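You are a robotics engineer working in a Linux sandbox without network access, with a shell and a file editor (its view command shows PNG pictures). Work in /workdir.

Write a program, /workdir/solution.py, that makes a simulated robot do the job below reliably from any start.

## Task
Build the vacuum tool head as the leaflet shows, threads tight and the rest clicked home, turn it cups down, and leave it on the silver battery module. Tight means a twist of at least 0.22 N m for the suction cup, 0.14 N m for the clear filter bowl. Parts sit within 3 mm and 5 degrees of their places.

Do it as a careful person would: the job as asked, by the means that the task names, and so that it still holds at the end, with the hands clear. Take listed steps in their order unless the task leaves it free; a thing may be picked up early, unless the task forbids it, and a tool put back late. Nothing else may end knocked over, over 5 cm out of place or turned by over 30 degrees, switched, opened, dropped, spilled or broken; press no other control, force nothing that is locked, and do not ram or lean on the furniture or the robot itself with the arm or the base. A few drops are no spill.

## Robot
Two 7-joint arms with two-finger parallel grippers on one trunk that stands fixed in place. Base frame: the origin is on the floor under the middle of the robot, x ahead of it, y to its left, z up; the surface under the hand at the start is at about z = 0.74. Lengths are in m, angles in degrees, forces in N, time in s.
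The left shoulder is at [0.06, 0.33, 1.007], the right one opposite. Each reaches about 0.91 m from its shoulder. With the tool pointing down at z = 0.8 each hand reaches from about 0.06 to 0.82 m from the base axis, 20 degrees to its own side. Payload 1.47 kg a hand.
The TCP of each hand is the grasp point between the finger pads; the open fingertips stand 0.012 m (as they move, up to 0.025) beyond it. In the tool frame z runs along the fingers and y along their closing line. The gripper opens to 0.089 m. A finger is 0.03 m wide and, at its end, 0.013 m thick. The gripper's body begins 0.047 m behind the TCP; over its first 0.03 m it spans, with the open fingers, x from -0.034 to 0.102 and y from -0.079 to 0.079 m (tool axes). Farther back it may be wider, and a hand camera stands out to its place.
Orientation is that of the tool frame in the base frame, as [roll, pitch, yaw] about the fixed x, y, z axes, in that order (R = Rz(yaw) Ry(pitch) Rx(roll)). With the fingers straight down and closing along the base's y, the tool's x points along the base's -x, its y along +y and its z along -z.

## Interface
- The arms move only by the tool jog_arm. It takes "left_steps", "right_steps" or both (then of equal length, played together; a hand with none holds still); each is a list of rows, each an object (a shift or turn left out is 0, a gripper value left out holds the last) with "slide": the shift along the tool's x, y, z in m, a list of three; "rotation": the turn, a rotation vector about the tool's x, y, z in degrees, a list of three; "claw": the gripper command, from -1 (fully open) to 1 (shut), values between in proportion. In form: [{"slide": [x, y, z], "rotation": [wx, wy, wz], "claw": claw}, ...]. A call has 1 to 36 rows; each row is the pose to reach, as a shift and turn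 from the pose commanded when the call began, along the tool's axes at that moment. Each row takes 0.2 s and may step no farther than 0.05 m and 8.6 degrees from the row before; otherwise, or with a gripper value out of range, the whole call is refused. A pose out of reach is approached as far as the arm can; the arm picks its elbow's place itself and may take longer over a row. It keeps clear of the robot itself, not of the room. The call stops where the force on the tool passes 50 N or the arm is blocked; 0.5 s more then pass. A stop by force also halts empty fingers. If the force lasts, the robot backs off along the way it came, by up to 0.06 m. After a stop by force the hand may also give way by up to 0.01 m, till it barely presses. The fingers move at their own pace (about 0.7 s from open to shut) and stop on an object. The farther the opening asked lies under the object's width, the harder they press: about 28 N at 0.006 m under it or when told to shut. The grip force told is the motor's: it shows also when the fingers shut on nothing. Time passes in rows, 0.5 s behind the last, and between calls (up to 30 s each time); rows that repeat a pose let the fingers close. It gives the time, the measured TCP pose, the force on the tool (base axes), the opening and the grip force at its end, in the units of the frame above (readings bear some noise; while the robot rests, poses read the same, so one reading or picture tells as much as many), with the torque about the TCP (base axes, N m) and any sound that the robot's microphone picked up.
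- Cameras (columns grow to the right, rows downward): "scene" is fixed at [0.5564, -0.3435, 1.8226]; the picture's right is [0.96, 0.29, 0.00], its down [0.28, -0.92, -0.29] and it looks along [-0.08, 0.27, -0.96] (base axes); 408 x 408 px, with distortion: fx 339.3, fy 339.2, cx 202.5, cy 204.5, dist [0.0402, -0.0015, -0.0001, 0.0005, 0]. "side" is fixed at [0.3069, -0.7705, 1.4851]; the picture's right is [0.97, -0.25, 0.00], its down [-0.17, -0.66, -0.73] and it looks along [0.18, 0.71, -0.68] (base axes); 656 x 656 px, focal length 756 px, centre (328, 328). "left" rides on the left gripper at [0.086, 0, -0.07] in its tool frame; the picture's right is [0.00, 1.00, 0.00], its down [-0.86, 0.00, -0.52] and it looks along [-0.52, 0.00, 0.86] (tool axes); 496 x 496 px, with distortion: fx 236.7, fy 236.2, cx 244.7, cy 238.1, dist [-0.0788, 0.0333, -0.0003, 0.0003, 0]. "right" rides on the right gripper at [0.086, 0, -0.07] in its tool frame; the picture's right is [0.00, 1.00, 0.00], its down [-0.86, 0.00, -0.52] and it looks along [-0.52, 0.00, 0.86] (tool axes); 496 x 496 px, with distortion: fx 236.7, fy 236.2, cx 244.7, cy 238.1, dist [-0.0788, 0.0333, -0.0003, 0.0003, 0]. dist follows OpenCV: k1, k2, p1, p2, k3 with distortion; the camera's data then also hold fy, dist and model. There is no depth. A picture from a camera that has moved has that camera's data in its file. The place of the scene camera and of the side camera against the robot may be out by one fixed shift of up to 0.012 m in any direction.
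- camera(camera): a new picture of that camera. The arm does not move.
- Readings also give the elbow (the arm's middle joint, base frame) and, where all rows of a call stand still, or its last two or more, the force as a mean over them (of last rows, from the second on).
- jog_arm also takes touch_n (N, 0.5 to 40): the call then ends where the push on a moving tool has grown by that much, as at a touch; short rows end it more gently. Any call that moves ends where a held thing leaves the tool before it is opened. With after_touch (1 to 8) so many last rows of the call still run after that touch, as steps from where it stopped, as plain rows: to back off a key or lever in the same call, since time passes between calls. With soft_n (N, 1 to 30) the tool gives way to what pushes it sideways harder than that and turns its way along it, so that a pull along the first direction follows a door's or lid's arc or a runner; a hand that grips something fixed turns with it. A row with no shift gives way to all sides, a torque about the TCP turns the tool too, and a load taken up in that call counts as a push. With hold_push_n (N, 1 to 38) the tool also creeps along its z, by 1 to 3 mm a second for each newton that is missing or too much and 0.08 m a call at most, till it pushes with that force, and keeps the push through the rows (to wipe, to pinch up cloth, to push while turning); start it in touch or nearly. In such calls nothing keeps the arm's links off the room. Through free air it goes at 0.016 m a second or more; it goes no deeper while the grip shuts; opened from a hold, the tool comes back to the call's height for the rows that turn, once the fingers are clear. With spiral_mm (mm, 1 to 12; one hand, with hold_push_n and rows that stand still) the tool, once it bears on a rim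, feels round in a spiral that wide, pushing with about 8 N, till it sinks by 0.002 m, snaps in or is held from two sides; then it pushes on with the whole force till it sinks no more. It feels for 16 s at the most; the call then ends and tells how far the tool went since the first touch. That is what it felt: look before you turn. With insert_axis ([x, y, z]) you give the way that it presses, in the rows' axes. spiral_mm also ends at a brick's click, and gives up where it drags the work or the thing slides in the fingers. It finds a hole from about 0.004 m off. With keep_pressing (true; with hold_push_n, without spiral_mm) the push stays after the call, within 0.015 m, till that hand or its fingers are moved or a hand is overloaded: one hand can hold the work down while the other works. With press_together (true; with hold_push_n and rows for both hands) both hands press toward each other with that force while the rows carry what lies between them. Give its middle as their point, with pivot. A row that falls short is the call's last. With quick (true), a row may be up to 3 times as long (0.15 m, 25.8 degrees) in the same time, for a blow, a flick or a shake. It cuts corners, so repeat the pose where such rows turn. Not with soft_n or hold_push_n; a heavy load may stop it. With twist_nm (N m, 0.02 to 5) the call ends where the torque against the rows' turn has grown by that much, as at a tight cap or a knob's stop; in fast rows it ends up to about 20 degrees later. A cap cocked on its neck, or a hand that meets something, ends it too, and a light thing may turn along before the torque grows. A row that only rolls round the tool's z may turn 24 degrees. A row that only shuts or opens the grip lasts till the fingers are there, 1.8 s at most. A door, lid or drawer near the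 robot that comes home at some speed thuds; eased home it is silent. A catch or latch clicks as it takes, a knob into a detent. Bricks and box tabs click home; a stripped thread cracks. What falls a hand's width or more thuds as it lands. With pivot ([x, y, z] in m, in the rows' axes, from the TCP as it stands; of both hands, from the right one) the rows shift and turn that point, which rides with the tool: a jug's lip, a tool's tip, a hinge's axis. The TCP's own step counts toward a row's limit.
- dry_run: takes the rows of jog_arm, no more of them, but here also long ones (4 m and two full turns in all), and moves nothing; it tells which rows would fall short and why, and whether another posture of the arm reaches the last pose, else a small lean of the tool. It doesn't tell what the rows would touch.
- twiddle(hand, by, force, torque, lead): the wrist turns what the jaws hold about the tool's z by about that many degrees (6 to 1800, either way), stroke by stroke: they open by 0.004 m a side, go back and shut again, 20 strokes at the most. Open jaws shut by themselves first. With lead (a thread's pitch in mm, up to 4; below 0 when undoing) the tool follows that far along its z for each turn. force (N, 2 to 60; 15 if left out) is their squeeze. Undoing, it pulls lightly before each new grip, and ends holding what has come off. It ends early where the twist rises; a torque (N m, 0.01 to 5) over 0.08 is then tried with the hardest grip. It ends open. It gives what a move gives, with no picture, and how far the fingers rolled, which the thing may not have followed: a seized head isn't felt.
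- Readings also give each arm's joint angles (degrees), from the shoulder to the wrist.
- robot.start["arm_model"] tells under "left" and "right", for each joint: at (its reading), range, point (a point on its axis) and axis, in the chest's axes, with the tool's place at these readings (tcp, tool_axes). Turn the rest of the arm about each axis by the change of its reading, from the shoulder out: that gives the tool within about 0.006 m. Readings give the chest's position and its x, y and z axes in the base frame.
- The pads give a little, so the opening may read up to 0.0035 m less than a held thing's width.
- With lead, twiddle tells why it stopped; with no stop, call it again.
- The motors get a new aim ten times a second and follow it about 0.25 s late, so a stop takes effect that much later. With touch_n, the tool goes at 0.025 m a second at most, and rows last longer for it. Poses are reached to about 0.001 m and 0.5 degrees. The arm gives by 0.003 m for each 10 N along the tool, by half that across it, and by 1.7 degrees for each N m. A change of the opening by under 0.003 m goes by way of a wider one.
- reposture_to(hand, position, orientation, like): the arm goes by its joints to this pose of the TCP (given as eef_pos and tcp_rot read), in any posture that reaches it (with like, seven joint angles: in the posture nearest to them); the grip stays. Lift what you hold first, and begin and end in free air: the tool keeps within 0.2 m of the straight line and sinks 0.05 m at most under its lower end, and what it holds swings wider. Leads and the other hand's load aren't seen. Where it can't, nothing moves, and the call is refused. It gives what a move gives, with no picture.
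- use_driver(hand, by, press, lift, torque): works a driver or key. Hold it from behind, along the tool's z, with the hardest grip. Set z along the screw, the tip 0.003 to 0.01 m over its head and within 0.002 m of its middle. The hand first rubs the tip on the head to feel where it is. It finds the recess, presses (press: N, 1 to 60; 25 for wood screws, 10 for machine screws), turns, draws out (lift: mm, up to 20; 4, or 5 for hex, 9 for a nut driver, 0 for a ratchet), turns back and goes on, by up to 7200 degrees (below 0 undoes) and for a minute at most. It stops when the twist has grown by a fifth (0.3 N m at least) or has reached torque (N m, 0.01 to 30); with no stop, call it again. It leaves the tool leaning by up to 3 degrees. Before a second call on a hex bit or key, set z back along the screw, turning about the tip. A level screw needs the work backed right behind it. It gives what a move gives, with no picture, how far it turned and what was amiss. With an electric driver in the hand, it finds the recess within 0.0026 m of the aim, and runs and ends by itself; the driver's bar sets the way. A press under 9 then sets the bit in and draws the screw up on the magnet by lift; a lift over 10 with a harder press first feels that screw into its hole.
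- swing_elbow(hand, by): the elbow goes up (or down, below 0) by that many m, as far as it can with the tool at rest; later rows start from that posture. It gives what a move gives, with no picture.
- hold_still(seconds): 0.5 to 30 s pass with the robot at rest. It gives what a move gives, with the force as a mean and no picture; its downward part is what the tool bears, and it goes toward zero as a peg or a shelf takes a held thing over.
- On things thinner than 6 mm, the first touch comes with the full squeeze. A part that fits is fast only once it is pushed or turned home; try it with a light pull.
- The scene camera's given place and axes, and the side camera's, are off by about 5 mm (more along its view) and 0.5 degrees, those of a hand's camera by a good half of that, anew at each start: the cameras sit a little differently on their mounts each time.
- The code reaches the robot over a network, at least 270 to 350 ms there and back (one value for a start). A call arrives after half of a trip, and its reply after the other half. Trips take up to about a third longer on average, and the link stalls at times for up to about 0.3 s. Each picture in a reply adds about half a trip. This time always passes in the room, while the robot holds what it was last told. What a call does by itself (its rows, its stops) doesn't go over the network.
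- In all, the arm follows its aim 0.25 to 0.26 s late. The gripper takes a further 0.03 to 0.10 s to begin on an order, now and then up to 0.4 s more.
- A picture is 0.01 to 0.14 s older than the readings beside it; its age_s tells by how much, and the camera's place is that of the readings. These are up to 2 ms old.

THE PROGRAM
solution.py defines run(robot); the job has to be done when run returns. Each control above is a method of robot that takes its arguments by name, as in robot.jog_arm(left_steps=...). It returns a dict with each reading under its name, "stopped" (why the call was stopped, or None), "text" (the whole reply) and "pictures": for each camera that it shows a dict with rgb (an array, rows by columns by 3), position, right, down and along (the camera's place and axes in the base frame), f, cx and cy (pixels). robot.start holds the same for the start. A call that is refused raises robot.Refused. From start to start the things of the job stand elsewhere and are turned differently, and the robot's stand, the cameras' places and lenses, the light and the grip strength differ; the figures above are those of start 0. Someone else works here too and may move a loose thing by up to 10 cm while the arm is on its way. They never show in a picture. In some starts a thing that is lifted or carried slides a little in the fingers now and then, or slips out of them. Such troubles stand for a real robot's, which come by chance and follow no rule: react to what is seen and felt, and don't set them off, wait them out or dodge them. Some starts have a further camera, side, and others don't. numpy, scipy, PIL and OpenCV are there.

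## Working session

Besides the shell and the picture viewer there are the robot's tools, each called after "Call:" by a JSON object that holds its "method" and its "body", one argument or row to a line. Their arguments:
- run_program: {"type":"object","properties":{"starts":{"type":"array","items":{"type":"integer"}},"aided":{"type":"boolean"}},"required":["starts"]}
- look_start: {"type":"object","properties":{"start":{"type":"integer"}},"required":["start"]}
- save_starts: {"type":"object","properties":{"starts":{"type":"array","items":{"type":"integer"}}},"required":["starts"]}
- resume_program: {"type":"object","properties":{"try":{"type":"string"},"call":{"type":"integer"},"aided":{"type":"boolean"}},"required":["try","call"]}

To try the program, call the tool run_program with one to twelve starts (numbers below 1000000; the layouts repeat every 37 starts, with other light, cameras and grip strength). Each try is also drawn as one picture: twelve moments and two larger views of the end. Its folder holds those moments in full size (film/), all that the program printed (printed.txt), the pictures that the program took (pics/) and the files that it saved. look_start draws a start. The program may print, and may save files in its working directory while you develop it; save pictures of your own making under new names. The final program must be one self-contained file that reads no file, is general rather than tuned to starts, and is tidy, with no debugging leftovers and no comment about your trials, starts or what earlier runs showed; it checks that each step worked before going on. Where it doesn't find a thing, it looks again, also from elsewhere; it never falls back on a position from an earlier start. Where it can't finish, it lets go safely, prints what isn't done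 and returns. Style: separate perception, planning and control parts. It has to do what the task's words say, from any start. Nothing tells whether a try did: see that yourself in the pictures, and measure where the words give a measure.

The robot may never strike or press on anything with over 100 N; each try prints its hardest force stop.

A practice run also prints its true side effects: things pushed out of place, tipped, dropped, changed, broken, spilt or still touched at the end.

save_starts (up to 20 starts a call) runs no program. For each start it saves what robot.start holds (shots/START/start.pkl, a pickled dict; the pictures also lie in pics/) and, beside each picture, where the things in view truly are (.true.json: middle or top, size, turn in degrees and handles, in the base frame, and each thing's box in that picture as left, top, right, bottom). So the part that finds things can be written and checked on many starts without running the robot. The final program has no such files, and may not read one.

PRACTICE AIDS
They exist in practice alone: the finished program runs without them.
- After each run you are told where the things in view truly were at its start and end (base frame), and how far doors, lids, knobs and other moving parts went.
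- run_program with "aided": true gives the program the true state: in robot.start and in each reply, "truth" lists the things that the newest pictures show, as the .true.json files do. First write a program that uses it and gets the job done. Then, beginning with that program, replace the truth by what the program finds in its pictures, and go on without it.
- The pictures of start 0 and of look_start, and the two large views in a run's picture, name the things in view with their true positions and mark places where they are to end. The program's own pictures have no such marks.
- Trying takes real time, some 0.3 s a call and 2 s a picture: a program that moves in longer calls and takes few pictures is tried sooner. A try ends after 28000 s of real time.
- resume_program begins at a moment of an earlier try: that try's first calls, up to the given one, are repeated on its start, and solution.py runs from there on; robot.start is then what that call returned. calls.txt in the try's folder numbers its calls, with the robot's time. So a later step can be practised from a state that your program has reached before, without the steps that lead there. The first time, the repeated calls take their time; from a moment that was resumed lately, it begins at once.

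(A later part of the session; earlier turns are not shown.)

Call:
{"method": "run_program", "body": {
  "starts": [0,1,2,3,4,5,6,7,8],
  "aided": true
}}

```text
start 0: the program ran to its end; ended at 427 s after 125 calls; force stops 0; side effects: none; picture: runs/024_start0/film.png
truly, at the start (base frame, m): silver battery module top [0.56, -0.35, 0.837], turned -90.0 degrees; tool head frame middle [0.49, -0.02, 0.778], turned -90.0 degrees; red spacer middle [0.631, 0.162, 0.76], turned -143.0 degrees; red spacer middle [0.498, 0.241, 0.76], turned -104.0 degrees; red spacer middle [0.475, 0.125, 0.76], turned 179.0 degrees; red spacer middle [0.678, -0.097, 0.76], turned -131.0 degrees; white filter middle [0.623, -0.053, 0.752], turned 139.0 degrees; suction cup middle [0.437, 0.267, 0.758], turned -175.0 degrees; suction cup middle [0.579, 0.222, 0.758], turned -112.0 degrees; suction cup middle [0.67, 0.036, 0.758], turned -37.0 degrees; suction cup middle [0.469, 0.354, 0.758], turned -162.0 degrees; clear filter bowl middle [0.401, 0.088, 0.759], turned -24.0 degrees; yellow ejector middle [0.574, 0.307, 0.757], turned -49.0 degrees; black silencer middle [0.586, -0.153, 0.752], turned -110.0 degrees; orange tipped sensor middle [0.615, 0.114, 0.758], turned -66.0 degrees; orange tipped sensor middle [0.399, -0.004, 0.758], turned 128.0 degrees
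truly, at the end (base frame, m): silver battery module top [0.56, -0.35, 0.837], turned -90.0 degrees; tool head frame middle [0.49, -0.02, 0.778], turned -90.0 degrees; red spacer middle [0.631, 0.162, 0.76], turned -143.0 degrees; red spacer middle [0.498, 0.241, 0.76], turned -104.0 degrees; red spacer middle [0.475, 0.125, 0.76], turned 179.0 degrees; red spacer middle [0.678, -0.097, 0.76], turned -131.0 degrees; white filter middle [0.623, -0.053, 0.752], turned 139.0 degrees; suction cup middle [0.437, 0.267, 0.758], turned -175.0 degrees; suction cup middle [0.579, 0.222, 0.758], turned -112.0 degrees; suction cup middle [0.67, 0.036, 0.758], turned -37.0 degrees; suction cup middle [0.469, 0.354, 0.758], turned -162.0 degrees; clear filter bowl middle [0.401, 0.088, 0.759], turned -24.0 degrees; yellow ejector middle [0.574, 0.307, 0.757], turned -49.0 degrees; black silencer middle [0.586, -0.153, 0.752], turned -110.0 degrees; orange tipped sensor middle [0.615, 0.114, 0.758], turned -66.0 degrees; orange tipped sensor middle [0.399, -0.004, 0.758], turned 128.0 degrees
cpu 2

start 1: the program ran to its end; ended at 421 s after 129 calls; force stops 0; side effects: none; picture: runs/024_start1/film.png
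truly, at the start (base frame, m): silver battery module top [0.56, -0.3, 0.837], turned -90.0 degrees; tool head frame middle [0.473, -0.018, 0.778], turned -93.0 degrees; red spacer middle [0.537, 0.36, 0.76], turned 23.0 degrees; red spacer middle [0.798, 0.248, 0.76], turned -50.0 degrees; red spacer middle [0.45, 0.122, 0.76], turned -67.0 degrees; red spacer middle [0.585, 0.345, 0.76], turned 25.0 degrees; white filter middle [0.512, 0.139, 0.752], turned -66.0 degrees; suction cup middle [0.466, 0.286, 0.758], turned 87.0 degrees; suction cup middle [0.541, 0.422, 0.758], turned 122.0 degrees; suction cup middle [0.655, -0.021, 0.758], turned 98.0 degrees; suction cup middle [0.642, 0.273, 0.758], turned 12.0 degrees; clear filter bowl middle [0.449, 0.224, 0.759], turned -47.0 degrees; yellow ejector middle [0.735, 0.266, 0.757], turned -70.0 degrees; black silencer middle [0.571, -0.066, 0.752], turned -12.0 degrees; orange tipped sensor middle [0.826, 0.292, 0.758], turned 45.0 degrees; orange tipped sensor middle [0.617, 0.211, 0.758], turned -55.0 degrees
truly, at the end (base frame, m): silver battery module top [0.56, -0.3, 0.837], turned -90.0 degrees; tool head frame middle [0.473, -0.018, 0.778], turned -93.0 degrees; red spacer middle [0.537, 0.36, 0.76], turned 23.0 degrees; red spacer middle [0.798, 0.248, 0.76], turned -50.0 degrees; red spacer middle [0.45, 0.122, 0.76], turned -67.0 degrees; red spacer middle [0.585, 0.345, 0.76], turned 25.0 degrees; white filter middle [0.512, 0.139, 0.752], turned -66.0 degrees; suction cup middle [0.466, 0.286, 0.758], turned 87.0 degrees; suction cup middle [0.541, 0.422, 0.758], turned 122.0 degrees; suction cup middle [0.655, -0.021, 0.758], turned 98.0 degrees; suction cup middle [0.642, 0.273, 0.758],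 turned 12.0 degrees; clear filter bowl middle [0.449, 0.224, 0.759], turned -47.0 degrees; yellow ejector middle [0.735, 0.266, 0.757], turned -70.0 degrees; black silencer middle [0.571, -0.066, 0.752], turned -12.0 degrees; orange tipped sensor middle [0.826, 0.292, 0.758], turned 45.0 degrees; orange tipped sensor middle [0.617, 0.211, 0.758], turned -55.0 degrees
cpu 2

start 2: the program ran to its end; ended at 421 s after 126 calls; force stops 0; side effects: none; picture: runs/024_start2/film.png
truly, at the start (base frame, m): silver battery module top [0.51, -0.25, 0.837], turned -90.0 degrees; tool head frame middle [0.387, 0.023, 0.778], turned -92.0 degrees; red spacer middle [0.565, 0.133, 0.76], turned -139.0 degrees; red spacer middle [0.39, 0.445, 0.76], turned 61.0 degrees; red spacer middle [0.532, 0.296, 0.76], turned -21.0 degrees; red spacer middle [0.614, 0.158, 0.76], turned -161.0 degrees; white filter middle [0.493, 0.224, 0.752], turned 22.0 degrees; suction cup middle [0.388, 0.174, 0.758], turned -100.0 degrees; suction cup middle [0.488, 0.016, 0.758], turned -104.0 degrees; suction cup middle [0.415, 0.333, 0.758], turned 118.0 degrees; suction cup middle [0.62, 0.103, 0.758], turned 14.0 degrees; clear filter bowl middle [0.586, -0.065, 0.759], turned 62.0 degrees; yellow ejector middle [0.45, 0.243, 0.757], turned -153.0 degrees; black silencer middle [0.467, 0.154, 0.752], turned -158.0 degrees; orange tipped sensor middle [0.707, 0.346, 0.758], turned -66.0 degrees; orange tipped sensor middle [0.557, 0.067, 0.758], turned -146.0 degrees
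truly, at the end (base frame, m): silver battery module top [0.51, -0.25, 0.837], turned -90.0 degrees; tool head frame middle [0.387, 0.023, 0.778], turned -92.0 degrees; red spacer middle [0.565, 0.133, 0.76], turned -139.0 degrees; red spacer middle [0.39, 0.445, 0.76], turned 61.0 degrees; red spacer middle [0.532, 0.296, 0.76], turned -21.0 degrees; red spacer middle [0.614, 0.158, 0.76], turned -161.0 degrees; white filter middle [0.493, 0.224, 0.752], turned 22.0 degrees; suction cup middle [0.388, 0.174, 0.758], turned -100.0 degrees; suction cup middle [0.488, 0.016, 0.758], turned -104.0 degrees; suction cup middle [0.415, 0.333, 0.758], turned 118.0 degrees; suction cup middle [0.62, 0.103, 0.758], turned 14.0 degrees; clear filter bowl middle [0.586, -0.065, 0.759], turned 62.0 degrees; yellow ejector middle [0.45, 0.243, 0.757], turned -153.0 degrees; black silencer middle [0.467, 0.154, 0.752], turned -158.0 degrees; orange tipped sensor middle [0.707, 0.346, 0.758], turned -66.0 degrees; orange tipped sensor middle [0.557, 0.067, 0.758], turned -146.0 degrees
cpu 3

start 3: the program ran to its end; ended at 423 s after 133 calls; force stops 0; side effects: none; picture: runs/024_start3/film.png
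truly, at the start (base frame, m): silver battery module top [0.61, -0.3, 0.837], turned -90.0 degrees; tool head frame middle [0.528, 0.001, 0.778], turned -97.0 degrees; red spacer middle [0.634, 0.195, 0.76], turned -26.0 degrees; red spacer middle [0.585, 0.236, 0.76], turned -173.0 degrees; red spacer middle [0.516, 0.259, 0.76], turned -106.0 degrees; red spacer middle [0.536, 0.211, 0.76], turned -30.0 degrees; white filter middle [0.461, 0.358, 0.752], turned -116.0 degrees; suction cup middle [0.492, 0.151, 0.758], turned -93.0 degrees; suction cup middle [0.676, 0.281, 0.758], turned -143.0 degrees; suction cup middle [0.699, -0.045, 0.758], turned -34.0 degrees; suction cup middle [0.634, 0.119, 0.758], turned 23.0 degrees; clear filter bowl middle [0.744, 0.051, 0.759], turned 6.0 degrees; yellow ejector middle [0.431, 0.022, 0.757], turned -57.0 degrees; black silencer middle [0.584, 0.186, 0.752], turned -44.0 degrees; orange tipped sensor middle [0.765, 0.154, 0.758], turned -177.0 degrees; orange tipped sensor middle [0.679, -0.109, 0.758], turned -87.0 degrees
truly, at the end (base frame, m): silver battery module top [0.61, -0.3, 0.837], turned -90.0 degrees; tool head frame middle [0.528, 0.001, 0.778], turned -97.0 degrees; red spacer middle [0.634, 0.195, 0.76], turned -26.0 degrees; red spacer middle [0.585, 0.236, 0.76], turned -173.0 degrees; red spacer middle [0.516, 0.259, 0.76], turned -106.0 degrees; red spacer middle [0.536, 0.211, 0.76], turned -30.0 degrees; white filter middle [0.461, 0.358, 0.752], turned -116.0 degrees; suction cup middle [0.492, 0.151, 0.758], turned -93.0 degrees; suction cup middle [0.676, 0.281, 0.758], turned -143.0 degrees; suction cup middle [0.699, -0.045, 0.758], turned -34.0 degrees; suction cup middle [0.634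, 0.119, 0.758], turned 23.0 degrees; clear filter bowl middle [0.744, 0.051, 0.759], turned 6.0 degrees; yellow ejector middle [0.431, 0.022, 0.757], turned -57.0 degrees; black silencer middle [0.584, 0.186, 0.752], turned -44.0 degrees; orange tipped sensor middle [0.765, 0.154, 0.758], turned -177.0 degrees; orange tipped sensor middle [0.679, -0.109, 0.758], turned -87.0 degrees
cpu 2

start 4: the program ran to its end; ended at 420 s after 127 calls; force stops 0; side effects: none; picture: runs/024_start4/film.png
truly, at the start (base frame, m): silver battery module top [0.51, -0.25, 0.837], turned -90.0 degrees; tool head frame middle [0.404, 0.043, 0.778], turned -84.0 degrees; red spacer middle [0.572, 0.397, 0.76], turned 152.0 degrees; red spacer middle [0.384, 0.176, 0.76], turned 84.0 degrees; red spacer middle [0.373, 0.329, 0.76], turned -130.0 degrees; red spacer middle [0.637, 0.156, 0.76], turned 17.0 degrees; white filter middle [0.478, 0.34, 0.752], turned -6.0 degrees; suction cup middle [0.609, 0.32, 0.758], turned 173.0 degrees; suction cup middle [0.461, 0.211, 0.758], turned -30.0 degrees; suction cup middle [0.538, 0.019, 0.758], turned 67.0 degrees; suction cup middle [0.655, 0.011, 0.758], turned -83.0 degrees; clear filter bowl middle [0.427, 0.346, 0.759], turned 110.0 degrees; yellow ejector middle [0.713, 0.061, 0.757], turned 118.0 degrees; black silencer middle [0.712, 0.205, 0.752], turned -68.0 degrees; orange tipped sensor middle [0.377, 0.224, 0.758], turned -158.0 degrees; orange tipped sensor middle [0.536, 0.081, 0.758], turned 109.0 degrees
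truly, at the end (base frame, m): silver battery module top [0.51, -0.25, 0.837], turned -90.0 degrees; tool head frame middle [0.404, 0.043, 0.778], turned -84.0 degrees; red spacer middle [0.572, 0.397, 0.76], turned 152.0 degrees; red spacer middle [0.384, 0.176, 0.76], turned 84.0 degrees; red spacer middle [0.373, 0.329, 0.76], turned -130.0 degrees; red spacer middle [0.637, 0.156, 0.76], turned 17.0 degrees; white filter middle [0.478, 0.34, 0.752], turned -6.0 degrees; suction cup middle [0.609, 0.32, 0.758], turned 173.0 degrees; suction cup middle [0.461, 0.211, 0.758], turned -30.0 degrees; suction cup middle [0.538, 0.019, 0.758], turned 67.0 degrees; suction cup middle [0.655, 0.011, 0.758], turned -83.0 degrees; clear filter bowl middle [0.427, 0.346, 0.759], turned 110.0 degrees; yellow ejector middle [0.713, 0.061, 0.757], turned 118.0 degrees; black silencer middle [0.712, 0.205, 0.752], turned -68.0 degrees; orange tipped sensor middle [0.377, 0.224, 0.758], turned -158.0 degrees; orange tipped sensor middle [0.536, 0.081, 0.758], turned 109.0 degrees
cpu 2

start 5: the program ran to its end; ended at 428 s after 133 calls; force stops 0; side effects: none; picture: runs/024_start5/film.png
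truly, at the start (base frame, m): silver battery module top [0.56, -0.35, 0.837], turned -90.0 degrees; tool head frame middle [0.478, -0.042, 0.778], turned -90.0 degrees; red spacer middle [0.571, -0.144, 0.76], turned 68.0 degrees; red spacer middle [0.484, 0.152, 0.76], turned -113.0 degrees; red spacer middle [0.573, 0.322, 0.76], turned 168.0 degrees; red spacer middle [0.499, 0.095, 0.76], turned 157.0 degrees; white filter middle [0.625, 0.322, 0.752], turned -55.0 degrees; suction cup middle [0.675, -0.144, 0.758], turned -158.0 degrees; suction cup middle [0.445, 0.304, 0.758], turned -85.0 degrees; suction cup middle [0.718, 0.057, 0.758], turned 18.0 degrees; suction cup middle [0.633, -0.056, 0.758], turned -8.0 degrees; clear filter bowl middle [0.702, 0.15, 0.759], turned 84.0 degrees; yellow ejector middle [0.558, 0.143, 0.757], turned -105.0 degrees; black silencer middle [0.686, 0.235, 0.752], turned -121.0 degrees; orange tipped sensor middle [0.651, 0.169, 0.758], turned -120.0 degrees; orange tipped sensor middle [0.614, 0.105, 0.758], turned -19.0 degrees
truly, at the end (base frame, m): silver battery module top [0.56, -0.35, 0.837], turned -90.0 degrees; tool head frame middle [0.478, -0.042, 0.778], turned -90.0 degrees; red spacer middle [0.571, -0.144, 0.76], turned 68.0 degrees; red spacer middle [0.484, 0.152, 0.76], turned -113.0 degrees; red spacer middle [0.573, 0.322, 0.76], turned 168.0 degrees; red spacer middle [0.499, 0.095, 0.76], turned 157.0 degrees; white filter middle [0.625, 0.322, 0.752], turned -55.0 degrees; suction cup middle [0.675, -0.144, 0.758], turned -158.0 degrees; suction cup middle [0.445, 0.304, 0.758], turned -85.0 degrees; suction cup middle [0.718, 0.057, 0.758], turned 18.0 degrees; suction cup middle [0.633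, -0.056, 0.758], turned -8.0 degrees; clear filter bowl middle [0.702, 0.15, 0.759], turned 84.0 degrees; yellow ejector middle [0.558, 0.143, 0.757], turned -105.0 degrees; black silencer middle [0.686, 0.235, 0.752], turned -121.0 degrees; orange tipped sensor middle [0.651, 0.169, 0.758], turned -120.0 degrees; orange tipped sensor middle [0.614, 0.105, 0.758], turned -19.0 degrees
cpu 2

start 6: the program ran to its end; ended at 423 s after 131 calls; force stops 0; side effects: none; picture: runs/024_start6/film.png
truly, at the start (base frame, m): silver battery module top [0.56, -0.2, 0.837], turned -90.0 degrees; tool head frame middle [0.567, 0.117, 0.778], turned -139.0 degrees; red spacer middle [0.706, 0.468, 0.76], turned 120.0 degrees; red spacer middle [0.78, 0.398, 0.76], turned 35.0 degrees; red spacer middle [0.516, 0.304, 0.76], turned 160.0 degrees; red spacer middle [0.395, 0.415, 0.76], turned 153.0 degrees; white filter middle [0.769, 0.058, 0.752], turned 12.0 degrees; suction cup middle [0.52, 0.38, 0.758], turned 124.0 degrees; suction cup middle [0.435, 0.344, 0.758], turned 112.0 degrees; suction cup middle [0.561, 0.529, 0.758], turned -7.0 degrees; suction cup middle [0.598, 0.403, 0.758], turned 124.0 degrees; clear filter bowl middle [0.448, 0.438, 0.759], turned -175.0 degrees; yellow ejector middle [0.729, 0.071, 0.757], turned 10.0 degrees; black silencer middle [0.556, 0.311, 0.752], turned 10.0 degrees; orange tipped sensor middle [0.703, -0.019, 0.758], turned -43.0 degrees; orange tipped sensor middle [0.767, 0.222, 0.758], turned 111.0 degrees
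truly, at the end (base frame, m): silver battery module top [0.56, -0.2, 0.837], turned -90.0 degrees; tool head frame middle [0.567, 0.117, 0.778], turned -139.0 degrees; red spacer middle [0.706, 0.468, 0.76], turned 120.0 degrees; red spacer middle [0.78, 0.398, 0.76], turned 35.0 degrees; red spacer middle [0.516, 0.304, 0.76], turned 160.0 degrees; red spacer middle [0.395, 0.415, 0.76], turned 153.0 degrees; white filter middle [0.769, 0.058, 0.752], turned 12.0 degrees; suction cup middle [0.52, 0.38, 0.758], turned 124.0 degrees; suction cup middle [0.435, 0.344, 0.758], turned 112.0 degrees; suction cup middle [0.561, 0.529, 0.758], turned -7.0 degrees; suction cup middle [0.598, 0.403, 0.758], turned 124.0 degrees; clear filter bowl middle [0.448, 0.438, 0.759], turned -175.0 degrees; yellow ejector middle [0.729, 0.071, 0.757], turned 10.0 degrees; black silencer middle [0.556, 0.311, 0.752], turned 10.0 degrees; orange tipped sensor middle [0.703, -0.019, 0.758], turned -43.0 degrees; orange tipped sensor middle [0.767, 0.222, 0.758], turned 111.0 degrees
cpu 2

start 7: the program ran to its end; ended at 435 s after 132 calls; force stops 0; side effects: none; picture: runs/024_start7/film.png
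truly, at the start (base frame, m): silver battery module top [0.46, -0.3, 0.837], turned -90.0 degrees; tool head frame middle [0.434, 0.048, 0.778], turned -83.0 degrees; red spacer middle [0.424, 0.231, 0.76], turned 17.0 degrees; red spacer middle [0.544, 0.417, 0.76], turned 78.0 degrees; red spacer middle [0.515, 0.181, 0.76], turned -91.0 degrees; red spacer middle [0.561, -0.044, 0.76], turned -4.0 degrees; white filter middle [0.689, -0.119, 0.752], turned -31.0 degrees; suction cup middle [0.556, 0.088, 0.758], turned -76.0 degrees; suction cup middle [0.461, 0.379, 0.758], turned 78.0 degrees; suction cup middle [0.336, 0.314, 0.758], turned 132.0 degrees; suction cup middle [0.486, 0.244, 0.758], turned -14.0 degrees; clear filter bowl middle [0.631, 0.197, 0.759], turned -28.0 degrees; yellow ejector middle [0.406, 0.282, 0.757], turned -48.0 degrees; black silencer middle [0.489, -0.095, 0.752], turned 137.0 degrees; orange tipped sensor middle [0.419, 0.182, 0.758], turned 161.0 degrees; orange tipped sensor middle [0.321, 0.099, 0.758], turned 113.0 degrees
truly, at the end (base frame, m): silver battery module top [0.46, -0.3, 0.837], turned -90.0 degrees; tool head frame middle [0.434, 0.048, 0.778], turned -83.0 degrees; red spacer middle [0.424, 0.231, 0.76], turned 17.0 degrees; red spacer middle [0.544, 0.417, 0.76], turned 78.0 degrees; red spacer middle [0.515, 0.181, 0.76], turned -91.0 degrees; red spacer middle [0.561, -0.044, 0.76], turned -4.0 degrees; white filter middle [0.689, -0.119, 0.752], turned -31.0 degrees; suction cup middle [0.556, 0.088, 0.758], turned -76.0 degrees; suction cup middle [0.461, 0.379, 0.758], turned 78.0 degrees; suction cup middle [0.336, 0.314, 0.758], turned 132.0 degrees; suction cup middle [0.486, 0.244, 0.758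], turned -14.0 degrees; clear filter bowl middle [0.631, 0.197, 0.759], turned -28.0 degrees; yellow ejector middle [0.406, 0.282, 0.757], turned -48.0 degrees; black silencer middle [0.489, -0.095, 0.752], turned 137.0 degrees; orange tipped sensor middle [0.419, 0.182, 0.758], turned 161.0 degrees; orange tipped sensor middle [0.321, 0.099, 0.758], turned 113.0 degrees
cpu 2

start 8: the program ran to its end; ended at 422 s after 135 calls; force stops 0; side effects: none; picture: runs/024_start8/film.png
truly, at the start (base frame, m): silver battery module top [0.51, -0.2, 0.837], turned -90.0 degrees; tool head frame middle [0.453, 0.155, 0.778], turned 95.0 degrees; red spacer middle [0.562, 0.115, 0.76], turned -32.0 degrees; red spacer middle [0.621, 0.423, 0.76], turned 111.0 degrees; red spacer middle [0.438, -0.007, 0.76], turned -97.0 degrees; red spacer middle [0.422, 0.291, 0.76], turned 70.0 degrees; white filter middle [0.549, 0.221, 0.752], turned 134.0 degrees; suction cup middle [0.729, 0.096, 0.758], turned -167.0 degrees; suction cup middle [0.498, 0.351, 0.758], turned -8.0 degrees; suction cup middle [0.613, 0.34, 0.758], turned 129.0 degrees; suction cup middle [0.466, 0.442, 0.758], turned -111.0 degrees; clear filter bowl middle [0.649, 0.239, 0.759], turned -61.0 degrees; yellow ejector middle [0.365, 0.027, 0.757], turned 114.0 degrees; black silencer middle [0.604, 0.187, 0.752], turned 18.0 degrees; orange tipped sensor middle [0.59, 0.022, 0.758], turned -64.0 degrees; orange tipped sensor middle [0.702, 0.031, 0.758], turned 1.0 degrees
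truly, at the end (base frame, m): silver battery module top [0.51, -0.2, 0.837], turned -90.0 degrees; tool head frame middle [0.453, 0.155, 0.778], turned 95.0 degrees; red spacer middle [0.562, 0.115, 0.76], turned -32.0 degrees; red spacer middle [0.621, 0.423, 0.76], turned 111.0 degrees; red spacer middle [0.438, -0.007, 0.76], turned -97.0 degrees; red spacer middle [0.422, 0.291, 0.76], turned 70.0 degrees; white filter middle [0.549, 0.221, 0.752], turned 134.0 degrees; suction cup middle [0.729, 0.096, 0.758], turned -167.0 degrees; suction cup middle [0.498, 0.351, 0.758], turned -8.0 degrees; suction cup middle [0.613, 0.34, 0.758], turned 129.0 degrees; suction cup middle [0.466, 0.442, 0.758], turned -111.0 degrees; clear filter bowl middle [0.649, 0.239, 0.759], turned -61.0 degrees; yellow ejector middle [0.365, 0.027, 0.757], turned 114.0 degrees; black silencer middle [0.604, 0.187, 0.752], turned 18.0 degrees; orange tipped sensor middle [0.59, 0.022, 0.758], turned -64.0 degrees; orange tipped sensor middle [0.702, 0.031, 0.758], turned 1.0 degrees
cpu 2
```

```bash
cd /workdir && grep -h UNW runs/024_start*/trace.txt | sed 's/   # UNW //' | sort -k1,1 | cut -c1-170 | awk '{print}' | grep -v 'goal 0' ; echo; grep -h UNW runs/024_start*/trace.txt | awk '{print $3}' | sort | uniq -c;  grep -h UNW runs/024_start*/trace.txt | grep -c 'fell short'; grep -h UNW runs/024_start*/trace.txt | grep 'fell short' | cut -c1-200 | head
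```

```text
     12 0
     28 1
     87 2
1
   # UNW 0 60 None [-46, 46, 74, 113, -160, -10, 105] it fell short [-176, 56, 141, 151, -174, -27, 134] goal 0 [-31, -4, 2, 108, 0, 76, 1] 7
```

```bash
cd /workdir && grep -h 'UNW 2' runs/024_start*/trace.txt | python -c "
import sys,re
n=f=w=0; T=[]
for l in sys.stdin:
    q=[eval(x) for x in re.findall(r'\[[^\]]*\]',l)]; n+=1; f+=abs(q[1][2])>100; w+=q[1][5]<0 and abs(q[1][4])>90; T.append(int(l.split()[-1]))
    if abs(q[2][2])>10 or abs(q[2][4])>10: print(l)
print(n,f,w,max(T),sum(T)/n)"; grep -n "SETBACK\|DROP\|silencer" runs/023_start8/trace.txt | cut -c1-220 | head -60
```

```text
87 26 17 7 3.2988505747126435
38:   # found black silencer [605.1  186.07 752.01] 0.96 [0. 0. 1.]
91:   # DROP clear filter bowl mouth [455.22 126.81 802.21]
95:   # SETBACK the held thing left the tool (on purpose)
115:   # found black silencer [605.31 186.47 752.01] 1.00 [0. 0. 1.]
246:   # TAKE black silencer left [605.31 186.47 740.01] yaw -15 z [ 0.  0. -1.] cost 0.15
262:   # DROP black silencer mouth [454.33 184.87 806.21]
266:   # SETBACK the held thing left the tool (on purpose)
267:   # frame [0.456, 0.15, 0.778] y92.0 t0 [0.74, 0.816] silencer [0.454, 0.185, 0.807] y34.0 t1 [0.794, 0.819]
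292:   # found black silencer [574.83 200.44 752.01] 0.98 [0. 0. 1.]
301:   # TAKE black silencer left [574.83 200.44 740.01] yaw -14 z [ 0.  0. -1.] cost 0.13
324:   # sits black silencer [-0.08  0.19 52.7 ] [53] 0.91 128
396:   # SETBACK the left hand did not get there: stopped in row 1 (left hand): the held thing left the tool; the commanded pose is now the measured one
437:   # DROP red spacer hover [483.75  64.82 835.12]
441:   # SETBACK the held thing left the tool (on purpose)
802:   # DROP suction cup mouth [488.13 224.07 819.7 ]
806:   # SETBACK the held thing left the tool (on purpose)
1279:   # DROP tool head sideways [479.99  50.33 990.37]
1283:   # SETBACK the held thing left the tool (on purpose)
1284:   # frame [0.472, 0.1, 0.975] y116.0 t70 [0.861, 1.09] spacer [0.519, 0.078, 1.048] y11.0 t110 [1.028, 1.067] spacer [0.454, 0.081, 1.061] y46.0 t70 [1.043, 1.079] spacer [0.492, 0.135, 0.897] y-180.0 t70 [0.878, 0
```

```bash
cd /workdir && sed -n 256,330p runs/023_start8/trace.txt | cut -c1-250 | grep -v "wide_views>travel\|found red\|found suction\|found orange"; sed -n 385,398p runs/023_start8/trace.txt | cut -c1-300
```

```text
   # in hand [-0.14  0.04 -0.82] tilt -0.2 0.69 56
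   # frame [-0.22 -0.31  0.04] 0.86 677
182 l jog_arm push_on>lower_into>settle {'touch_n': 5} t=421 p[454.6 183.9 837.1] r[-180.0, 0.2, -20.4] F[-0.1  0.3  0.7] T[0.0, 0.01, -0.04] o17.2 g28  
183 l jog_arm push_on>lower_into>settle {'touch_n': 5} t=422 p[454.5 183.9 837.1] r[-180.0, 0.2, -20.4] F[-0.1  0.1 -0.6] T[0.0, -0.02, 0.0] o17.2 g28  
184 l jog_arm push_on>lower_into>settle {'touch_n': 5} t=424 p[454.6 184.9 837.4] r[-179.9, -0.3, -20.9] F[0.5 0.  0.5] T[0.01, -0.02, 0.0] o17.2 g28  
185 l jog_arm lower_into>hook>move  t=425 p[454.1 184.9 836.9] r[-179.9, -0.3, -20.9] F[ 0.6 -1.2 -0.2] T[0.01, 0.03, 0.03] o17.2 g28  
   # DROP black silencer mouth [454.33 184.87 806.21]
186 l jog_arm hook>let_fall>set_opening  t=426 p[454.2 184.9 836.9] r[-179.9, -0.3, -20.9] F[-0.1 -0.2  0.2] T[0.01, 0.02, -0.01] o37.5 g0  
187 r hold_still lower_into>hook>let_fall {'seconds': 1} t=428 p[ 330.4 -479.2 1050.1] r[179.8, -0.1, -30.0] F[ 0.  -0.2 -0. ] T[0.01, 0.01, -0.01] o88.8 g0  
188 l jog_arm hook>let_fall>set_opening  t=429 p[454.2 184.9 837. ] r[-179.9, -0.3, -20.9] F[ 0.1 -0.2  0.3] T[-0.01, -0.02, 0.03] o18.0 g28  
   # SETBACK the held thing left the tool (on purpose)
   # frame [0.456, 0.15, 0.778] y92.0 t0 [0.74, 0.816] silencer [0.454, 0.185, 0.807] y34.0 t1 [0.794, 0.819]
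   # SET DOWN [575. 200. 740.] yaw -14 z [ 0.  0. -1.] cost 0.00
189 l jog_arm travel>rise>move  t=431 p[454.8 185.1 850.3] r[-179.9, -0.4, -21.0] F[ 1.  -0.1 -0.9] T[0.03, 0.03, 0.02] o18.0 g28  
190 l jog_arm bringing>bring>travel  t=432 p[575.5 199.6 830.6] r[180.0, -0.1, -14.4] F[-0.2  0.  -0.7] T[-0.01, 0.02, 0.01] o18.0 g28  
191 l jog_arm bring>travel>move {'touch_n': 6} t=434 p[574.3 199.6 820.6] r[180.0, -0.1, -14.5] F[-0.9 -0.2  0.3] T[0.01, -0.03, -0.01] o18.0 g28  
192 l jog_arm set_down>feel_to>move {'touch_n': 3} t=437 p[573.9 201.1 782.2] r[180.0, -0.1, -14.4] F[ 0.2 -0.4 -0.3] T[0.01, 0.0, 0.01] o18.0 g28  stopped in row 12 (left hand): the force on the tool changed by as muc
   # down at 11.5
193 l jog_arm set_down>release>set_opening  t=438 p[574.  201.  782.2] r[180.0, -0.1, -14.5] F[ 0.1 -0.2 -0.1] T[0.05, 0.0, 0.01] o29.7 g0  
194 l jog_arm release>rise>move  t=441 p[574.3 201.2 908.6] r[180.0, -0.1, -14.4] F[-0.4  0.  -0.3] T[-0.03, -0.03, 0.01] o29.7 g0  
195 l jog_arm wide_views>park>travel  t=444 p[ 327.9  478.6 1050.4] r[179.9, -0.2, 30.0] F[-0.3  0.7 -1. ] T[0.0, -0.01, 0.02] o29.7 g0  
197 r camera look_again>wide_views>look 
199 r camera look_again>wide_views>look 
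200 r jog_arm wide_views>park>travel  t=454 p[ 333.2 -481.4 1048.2] r[-179.8, 0.0, -29.7] F[0.3 0.5 0.4] T[-0.02, 0.0, 0.0] o88.8 g0  
202 l camera look_again>wide_views>look 
205 l camera look_again>wide_views>look 
207 l camera look_again>wide_views>look 
   # find frame 0.88 (array([456.36, 148.65, 740.  ]), 92.24905122827994, np.float64(1.0))
   # found black silencer [574.83 200.44 752.01] 0.98 [0. 0. 1.]
   # TAKE black silencer left [574.83 200.44 740.01] yaw -14 z [ 0.  0. -1.] cost 0.13
208 l jog_arm fetch>take>travel  t=479 p[574.1 199.4 908.1] r[179.6, 0.1, -14.3] F[-0.2  0.1 -0.3] T[0.0, 0.02, 0.0] o34.1 g0  
209 l jog_arm take>travel>move {'touch_n': 6} t=483 p[575.  200.7 820.9] r[-179.9, 0.2, -14.3] F[-0.6 -0.4  0.2] T[-0.02, 0.01, 0.0] o34.1 g0  
210 l camera fetch>take>look 
   # seen [-0.48 -0.16] 0.91
211 l jog_arm fetch>take>descend {'touch_n': 5} t=488 p[576.  200.5 770.9] r[-179.8, -0.2, -14.3] F[ 0.5  0.  -0.5] T[-0.02, 0.02, 0.03] o34.1 g0  
212 l jog_arm take>grasp>set_opening  t=489 p[575.9 200.5 771. ] r[-179.8, -0.2, -14.3] F[ 0.2 -0.1 -0.1] T[0.03, -0.02, 0.0] o18.0 g28  
213 l jog_arm travel>rise>move  t=491 p[574.1 200.8 830.8] r[-179.8, -0.2, -14.3] F[ 0.1 -0.1 -0.2] T[-0.02, 0.0, 0.01] o18.0 g28  
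214 l jog_arm bringing>bring>travel  t=493 p[455.5 187.4 851.9] r[-179.7, -0.1, 19.8] F[-0.1  0.1 -0.2] T[0.0, -0.01, -0.02] o18.0 g28  
215 l camera push_on>lower_into>look 
   # in hand [-0.33  0.11 -0.81] tilt -0.2 0.67 60
   # frame [-0.66 -0.04 -0.04] 0.90 716
216 l jog_arm push_on>lower_into>settle {'touch_n': 5} t=496 p[457.1 182.7 836.5] r[-179.9, -0.5, 19.2] F[ 0.  -0.3 -0.9] T[0.0, 0.01, 0.02] o18.0 g27  
217 l jog_arm push_on>lower_into>settle {'touch_n': 5} t=497 p[455.4 184.9 836.5] r[-179.7, -0.1, 19.2] F[-0.5 -0.8  0.8] T[-0.01, -0.01, 0.03] o18.0 g28  
218 l jog_arm lower_into>feel_to>move {'touch_n': 3} t=499 p[456.  185.1 831.9] r[-179.7, -0.1, 19.7] F[-0.3  0.   0.2] T[0.03, -0.02, 0.02] o18.0 g27  stopped in row 5 (left hand): the force on the tool changed by as much
219 l jog_arm lower_into>feel_to>move {'touch_n': 3} t=500 p[456.1 185.  832. ] r[-179.7, -0.1, 19.7] F[0.9 0.6 0.2] T[0.03, -0.03, 0.01] o18.0 g28  stopped in row 2 (left hand): the force on the tool changed by as much
   # rests at 61.0 of 53.0   
220 l jog_arm fit_part>push_on>lower_into {'hold_push_n': 6, 'spiral_mm': 3} t=504 p[456.1 184.3 824.6] r[-179.9, 0.1, 19.6] F[-0.7  1.6  4.2] T[-0.05, -0.01, 0.02] o18.0 g28 the left tool went since the first touch: [-0.0003, -0.0009, -0.007] | hear
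   # spiral to 53.6 [-0.6, 1.4, 0.1]    snap
221 l jog_arm fit_part>release>set_opening  t=505 p[456.2 184.3 824.6] r[-179.9, 0.1, 19.6] F[-0.  -0.2  0.2] T[0.0, -0.02, 0.05] o30.1 g0  
222 l jog_arm release>rise>move  t=507 p[455.3 185.1 910.3] r[-179.9, 0.1, 19.6] F[ 0.2 -0.7  0.4] T[0.01, -0.03, -0.01] o30.1 g0  
223 l camera fit_part>confirm>look 
   # frame [ 0.04 -1.99  0.18] 0.91 824
   # sits black silencer [-0.08  0.19 52.7 ] [53] 0.91 128
   # TAKE orange tipped sensor left [591.31  20.57 740.  ] yaw -30 z [ 0.  0. -1.] cost 0.21
224 l jog_arm fetch>take>travel  t=511 p[591.7  20.8 908.8] r[180.0, 0.2, -30.2] F[-0.5  0.1 -0.4] T[0.01, -0.02, -0.04] o31.9 g0  
225 l jog_arm take>travel>move {'touch_n': 6} t=515 p[591.4  19.9 829.9] r[180.0, 0.2, -30.1] F[-0.6 -0.5 -0.2] T[-0.03, -0.02, 0.0] o31.9 g0  
226 l camera fetch>take>look 
   # seen [-1.09  0.01] 0.94
227 l jog_arm fetch>take>descend {'touch_n': 5} t=519 p[591.3  20.5 781.3] r[180.0, 0.2, -30.1] F[-0.2  1.4  0.6] T[-0.01, 0.01, -0.02] o31.9 g0  
   # frame [-0.29 -0.78  0.21] 0.90 927
   # sits orange tipped sensor [-0.04 -0.07 27.51] [27] 0.98 124
   # TAKE red spacer left [422.26 289.94 740.01] yaw -6 z [ 0.  0. -1.] cost 0.14
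267 l jog_arm fetch>take>travel  t=600 p[422.5 291.3 909.5] r[180.0, 0.3, -6.1] F[ 0.4 -0.9  0.4] T[0.02, -0.01, 0.0] o35.4 g0  
268 l jog_arm take>travel>move {'touch_n': 6} t=604 p[421.6 289.7 832.1] r[-179.9, -0.1, -6.6] F[-0.2 -0.1 -0.2] T[0.0, -0.02, -0.02] o35.4 g0  
269 l camera fetch>take>look 
   # seen [-0.02 -0.08] 0.87
270 l jog_arm fetch>take>descend {'touch_n': 5} t=609 p[422.7 289.2 780.6] r[-179.9, -0.2, -6.6] F[-0.8 -0.1  0.1] T[-0.04, -0.04, 0.01] o35.4 g0  
271 l jog_arm take>grasp>set_opening  t=610 p[422.7 289.2 780.7] r[-179.9, -0.2, -6.6] F[ 0.  -0.1  0.1] T[0.0, 0.01, -0.01] o19.1 g28  
272 l jog_arm travel>rise>move  t=613 p[423.6 289.2 861.1] r[-179.9, -0.3, -6.6] F[ 1.2 -0.6  0.8] T[0.02, -0.03, -0.02] o0.0 g23  
273 l jog_arm bringing>bring>travel  t=614 p[423.9 287.1 861.1] r[-179.9, -0.2, -6.7] F[-0.2 -1.9  0.2] T[0.12, -0.01, -0.03] o0.0 g23  stopped in row 1 (left hand): the held thing left the tool; the comman
   # SETBACK the left hand did not get there: stopped in row 1 (left hand): the held thing left the tool; the commanded pose is now the measured one
   # frame [0.455, 0.147, 0.778] y93.0 t0 [0.74, 0.816] spacer [0.42, 0.28, 0.75] y-3.0 t90 [0.737, 0.762]
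274 l jog_arm clear_hands>withdraw>set_opening  t=615 p[423.9 289.  860.8] r[-179.9, -0.2, -6.5] F[-0.   0.2 -0.2] T[0.01, 0.02, 0.0] o8.1 g0  
```

```bash
cd /workdir && sed -n 1268,1400p runs/023_start8/trace.txt | cut -c1-330 | grep -v "wide_views>travel\|found red\|found suction\|found orange\|camera"; cat runs/023_start8/printed.txt
```

```text
947 l jog_arm close_on>travel>move {'touch_n': 6} t=2131 p[456.4 106.4 875.5] r[179.8, 0.2, -1.2] F[ 0.5 -0.1 -0.4] T[0.02, 0.01, 0.02] o39.9 g0  
   # frame [-0.04  0.39  0.  ] 0.87 1159
949 l jog_arm lift_by_bowl>close_on>descend {'touch_n': 5} t=2136 p[455.5 107.9 805.7] r[179.8, 0.2, -1.2] F[-0.9 -0.1  1.3] T[0.02, -0.02, 0.0] o39.9 g0  
950 l jog_arm lift_by_bowl>grasp>set_opening  t=2137 p[455.6 108.2 805.8] r[179.8, 0.2, -1.2] F[0.3 0.6 0.3] T[0.02, -0.01, -0.01] o32.8 g28  
951 l jog_arm deliver>lift_by_bowl>carry  t=2140 p[455.  106.5 926.1] r[179.6, 0.3, -0.9] F[-0.1  0.3 -6.9] T[-0.23, 0.0, -0.03] o32.8 g28  
952 l jog_arm deliver>hand_over>carry  t=2142 p[480.1  24.  990.1] r[-179.7, 0.2, -0.2] F[ 0.4  0.  -8.1] T[-0.2, -0.01, 0.0] o32.8 g29  
953 l jog_arm deliver>hand_over>carry  t=2146 p[ 480.3  100.8 1012.6] r[104.8, -0.1, 0.0] F[ 0.4  0.6 -6.6] T[0.16, -0.02, -0.07] o32.8 g28  
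954 l jog_arm deliver>hand_over>carry  t=2148 p[ 480.1  116.2 1016.5] r[90.0, -0.2, 0.3] F[-0.6 -1.2 -7. ] T[0.2, -0.02, -0.01] o32.8 g28  
955 r jog_arm deliver>hand_over>carry  t=2152 p[ 408.4 -260.3 1018.6] r[-132.1, 6.4, -13.8] F[ 0.1 -0.2  0. ] T[-0.02, 0.01, 0.03] o66.2 g0  
956 r jog_arm deliver>hand_over>carry  t=2156 p[478.5 -70.  988.9] r[-90.2, -0.4, 0.1] F[ 0.1 -0.4 -1.1] T[-0.02, -0.02, -0.01] o66.2 g0  
   # DROP tool head sideways [479.99  50.33 990.37]
957 l jog_arm hook>let_fall>set_opening  t=2157 p[ 480.1  116.  1015.8] r[90.4, -0.2, 0.3] F[ 0.   0.1 -7.3] T[0.14, -0.02, 0.0] o53.3 g4  
958 r hold_still hand_over>hook>let_fall {'seconds': 1} t=2159 p[478.6 -69.9 988.9] r[-90.3, -0.4, 0.1] F[ 0.  -0.1  0.2] T[-0.01, -0.01, -0.01] o66.2 g0  
959 l jog_arm hook>let_fall>set_opening  t=2165 p[ 480.1  116.3 1014.8] r[90.6, -0.3, 0.2] F[ 0.  -0.  -7.4] T[0.07, -0.05, 0.07] o76.0 g0  
   # SETBACK the held thing left the tool (on purpose)
   # frame [0.472, 0.1, 0.975] y116.0 t70 [0.861, 1.09] spacer [0.519, 0.078, 1.048] y11.0 t110 [1.028, 1.067] spacer [0.454, 0.081, 1.061] y46.0 t70 [1.043, 1.079] spacer [0.492, 0.135, 0.897] y-180.0 t70 [0.878, 0.915] spacer [0.425, 0.138, 0.91] y111.0 t110 [0.893, 0.928] filter [0.477, 0.098, 1.002] y150.0 t70 [0.986, 1.017]
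960 r jog_arm clear_hands>withdraw>carry  t=2168 p[ 478.7 -169.   989.1] r[-90.3, -0.4, 0.1] F[-0.2 -0.4 -0.2] T[0.01, 0.04, 0.02] o66.2 g0  
961 r jog_arm clear_hands>withdraw>carry  t=2172 p[ 481.  -276.9  989.8] r[-169.9, 0.0, 0.0] F[ 0.4 -0.6 -0.7] T[0.01, 0.0, -0.02] o66.2 g0  
962 r jog_arm clear_hands>withdraw>carry  t=2173 p[ 478.  -288.7  988.8] r[-179.8, 0.0, 0.0] F[ 0.4 -1.2 -0.5] T[0.0, 0.03, 0.0] o66.2 g0  
963 l jog_arm clear_hands>withdraw>carry  t=2176 p[ 479.3  216.  1015.1] r[90.3, -0.3, 0.3] F[-0.1 -0.2 -7.9] T[0.08, -0.07, 0.0] o76.8 g0  
964 l jog_arm clear_hands>withdraw>carry  t=2180 p[ 480.7  321.1 1013.1] r[169.1, -0.1, -0.2] F[-0.4 -0.3 -7.6] T[-0.24, -0.03, -0.01] o77.0 g0  
965 l jog_arm clear_hands>withdraw>carry  t=2181 p[ 480.1  337.5 1016.1] r[-179.8, 0.0, 0.0] F[ 0.1 -0.6 -7. ] T[-0.28, -0.04, -0.01] o77.0 g0  
966 l jog_arm wide_views>park>travel  t=2183 p[ 327.5  481.1 1051. ] r[179.9, 0.1, 30.1] F[-0.1  0.4 -7.8] T[-0.24, -0.2, -0.01] o77.6 g0  
971 r jog_arm wide_views>park>travel  t=2193 p[ 328.7 -480.3 1047.7] r[-179.7, 0.0, -30.1] F[ 0.   0.  -0.4] T[0.01, 0.0, 0.01] o88.9 g0  
   # find frame 0.01 (array([496.52, 389.85, 740.  ]), 65.6776650508714, np.float64(0.9999999999999999))
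978 r jog_arm lift_by_bowl>unwind>move  t=2227 p[ 331.3 -479.6 1050. ] r[-179.8, 0.0, -30.1] F[ 0.  -0.6  0.2] T[0.01, -0.01, 0.0] o88.9 g0  
979 r reposture_to deliver>lift_by_bowl>unwind  t=2228 p[ 330.5 -479.8 1050.2] r[-179.8, 0.0, -30.1] F[ 0.   0.4 -0.7] T[-0.02, -0.04, 0.03] o88.9 g0  
980 l jog_arm lift_by_bowl>unwind>move  t=2232 p[ 364.4  416.5 1050.2] r[-179.8, -25.1, -28.0] F[-0.4  0.5  0.5] T[-0.01, -0.03, 0.0] o89.0 g0  
981 l jog_arm lift_by_bowl>unwind>move  t=2234 p[ 327.5  480.5 1050.2] r[-179.9, -24.9, -28.0] F[-0.2 -0.2 -0.9] T[-0.05, -0.02, 0.01] o89.0 g0  
982 l reposture_to deliver>lift_by_bowl>unwind  t=2236 p[ 329.9  480.4 1050.3] r[179.9, 0.1, 30.1] F[-0.1  0.7  0.7] T[0.01, -0.03, 0.0] o89.0 g0  
983 l jog_arm lift_by_bowl>close_on>travel  t=2239 p[486.6 364.9 910.1] r[179.9, 0.1, -24.4] F[-0.3  0.7 -0.6] T[-0.03, -0.02, -0.02] o39.3 g0  
984 l jog_arm close_on>travel>move {'touch_n': 6} t=2241 p[487.  366.5 874.1] r[179.9, 0.1, -24.3] F[1.2 0.4 0.7] T[-0.01, 0.0, 0.01] o39.3 g0  
   # frame [-0.19 -0.04 -0.01] 0.83 1167
986 l jog_arm lift_by_bowl>close_on>descend {'touch_n': 5} t=2246 p[485.  366.4 805.2] r[179.9, 0.1, -24.3] F[-0.3  0.9 -1.3] T[-0.02, 0.0, 0.03] o39.3 g0  
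987 l jog_arm lift_by_bowl>grasp>set_opening  t=2248 p[485.3 366.5 805.6] r[-179.6, 0.2, -24.3] F[0.2 0.5 0.2] T[0.03, -0.01, -0.04] o32.7 g28  
988 l jog_arm deliver>lift_by_bowl>carry  t=2250 p[483.6 366.  925.5] r[179.9, 0.0, -24.4] F[ 0.4  0.2 -6.9] T[-0.2, 0.11, 0.01] o32.7 g28  
989 l jog_arm deliver>hand_over>carry  t=2254 p[481.5 139.2 967.1] r[-179.8, -0.1, -8.2] F[-0.3 -0.1 -7.5] T[-0.17, 0.04, -0.01] o32.7 g28  
990 l jog_arm deliver>hand_over>carry  t=2257 p[479.1  24.7 990.7] r[179.9, -0.2, -0.1] F[ 0.3 -0.3 -6.7] T[-0.19, -0.03, -0.03] o32.7 g28  
991 l jog_arm deliver>hand_over>carry  t=2261 p[ 480.   105.8 1013. ] r[100.6, -0.3, 0.3] F[-0.4  0.6 -7.4] T[0.14, -0.03, 0.03] o32.7 g28  
992 l jog_arm deliver>hand_over>carry  t=2263 p[ 479.8  117.2 1014.2] r[89.9, 0.3, 0.0] F[ 0.3  0.3 -7.2] T[0.17, 0.01, 0.01] o32.7 g27  
993 r jog_arm deliver>hand_over>carry  t=2267 p[ 408.8 -259.9 1017.2] r[-132.3, 6.4, -14.0] F[ 0.8 -0.1 -0.4] T[0.0, 0.03, 0.02] o66.1 g0  
994 r jog_arm deliver>hand_over>carry  t=2270 p[479.3 -68.7 988.5] r[-90.0, -0.1, -0.1] F[0.1 0.1 0.3] T[0.0, -0.01, 0.03] o66.1 g0  
   # head [ 0.36 -2.43 -0.66 -0.54  0.5  -0.83] 0.81 228
996 r jog_arm hand_over>close_on_flange>carry  t=2273 p[479.8  -1.4 988.9] r[-90.9, 0.6, -0.3] F[ 0.5 -0.1  0.1] T[-0.01, -0.02, 0.01] o66.1 g0  
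997 r jog_arm close_on_flange>feel_to>move {'touch_n': 3} t=2277 p[479.6  29.4 987.6] r[-90.9, 0.6, -0.3] F[-0.9  0.  -0.6] T[0.0, 0.01, 0.01] o66.1 g0  
998 r jog_arm close_on_flange>feel_to>move {'touch_n': 3} t=2280 p[480.6  43.8 987.2] r[-90.9, 0.7, -0.8] F[ 0.3 -1.2 -0.8] T[-0.02, -0.03, 0.02] o66.1 g0  stopped in row 10 (right hand): the force on the tool changed by as mu
   # touched True [ 1.21 -0.05 -4.93]
999 r jog_arm hand_over>close_on_flange>move  t=2281 p[481.   38.7 988.8] r[-90.9, 0.7, -0.8] F[-0.5  0.6  0.2] T[0.02, -0.02, -0.01] o66.1 g0  
1000 r jog_arm close_on_flange>grasp>set_opening  t=2283 p[480.5  38.8 988.6] r[-91.4, 0.7, -0.8] F[-0.3 -0.1  0.4] T[0.06, 0.03, 0.01] o43.9 g28  
1001 l jog_arm hand_over>withdraw>set_opening  t=2284 p[ 480.3  118.9 1014.2] r[89.9, 0.3, 0.1] F[-0.3 -0.4 -1.9] T[0.02, 0.02, -0.01] o40.9 g0  
1002 l jog_arm hand_over>withdraw>carry  t=2287 p[ 480.   217.8 1013.7] r[90.0, 0.3, 0.1] F[-0.3  0.1  0.1] T[0.0, 0.0, -0.03] o40.9 g0  
1003 l jog_arm hand_over>withdraw>carry  t=2291 p[ 480.7  319.8 1013.7] r[165.7, -0.1, 0.0] F[ 0.2  0.2 -0.2] T[0.01, 0.04, 0.02] o40.9 g0  
1004 l jog_arm hand_over>withdraw>carry  t=2292 p[ 479.4  338.6 1013.9] r[179.9, 0.2, 0.1] F[ 0.2  0.5 -1. ] T[-0.02, -0.01, -0.01] o40.9 g0  
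1005 l jog_arm hand_over>park>travel  t=2295 p[ 329.3  479.9 1049.8] r[179.9, -0.1, 30.0] F[-0.2 -0.3  0.5] T[0.01, 0.0, 0.0] o40.9 g0  
1006 r jog_arm deliver>hand_over>carry  t=2299 p[480.7  48.3 987.8] r[-170.4, 0.1, -0.2] F[ 0.  -0.3 -1.3] T[-0.09, 0.0, -0.03] o43.9 g28  
1007 r jog_arm deliver>hand_over>carry  t=2301 p[478.7  50.6 991.9] r[-179.7, -0.1, -0.1] F[ 0.5  0.4 -7.8] T[-0.02, -0.04, 0.01] o43.9 g28  
1008 r jog_arm deliver>stand_head>carry  t=2306 p[ 509.6 -188.4  992.3] r[179.8, 0.0, 0.0] F[ 0.7 -0.7 -7.9] T[0.01, -0.01, -0.02] o43.9 g28  
1009 r jog_arm deliver>stand_head>carry  t=2307 p[ 511.4 -200.6  992.5] r[179.3, 0.0, 0.5] F[ 0.4  0.2 -7.9] T[0.02, -0.02, 0.0] o43.9 g27  
1010 r jog_arm stand_head>feel_to>move {'touch_n': 5} t=2311 p[ 510.8 -199.4  961.2] r[179.3, 0.1, 0.5] F[ 0.9  0.5 -6.7] T[0.0, -0.05, -0.03] o43.9 g28  
1011 r jog_arm stand_head>feel_to>move {'touch_n': 5} t=2313 p[ 510.8 -199.8  954.6] r[179.5, -0.4, 0.3] F[-0.5  1.  -5.2] T[-0.05, 0.0, 0.03] o43.9 g28  stopped in row 6 (right hand): the force on the tool changed by as muc
   # stood True [0.62 1.39 4.65]
1012 r jog_arm deliver>stand_head>set_opening  t=2314 p[ 510.9 -199.9  954.8] r[179.5, -0.4, 0.2] F[-0.   0.4 -1. ] T[-0.02, -0.01, -0.02] o52.3 g0  
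1013 r jog_arm deliver>stand_head>carry  t=2317 p[ 508.7 -200.  1055.5] r[179.5, -0.4, 0.2] F[ 0.6 -0.3 -0.6] T[0.02, 0.02, 0.01] o52.3 g0  
   # stands [-0.27  1.37 -0.67 -0.03 -0.25 -0.96] 0.86 228
1015 r jog_arm leave>park>travel  t=2321 p[ 330.8 -480.7 1049.3] r[-180.0, 0.1, -30.0] F[-0.7 -0.4  0.3] T[0.01, -0.01, 0.01] o52.3 g0  
Trying again, as the held thing left the tool (on purpose).
Trying again, as the held thing left the tool (on purpose).
Trying again, as the left hand did not get there: stopped in row 1 (left hand): the held thing left the tool; the commanded pose is now the measured one.
Trying again, as the held thing left the tool (on purpose).
Trying again, as the held thing left the tool (on purpose).
Trying again, as the held thing left the tool (on purpose).
The head is built and stands on the module.
cpu 184
```

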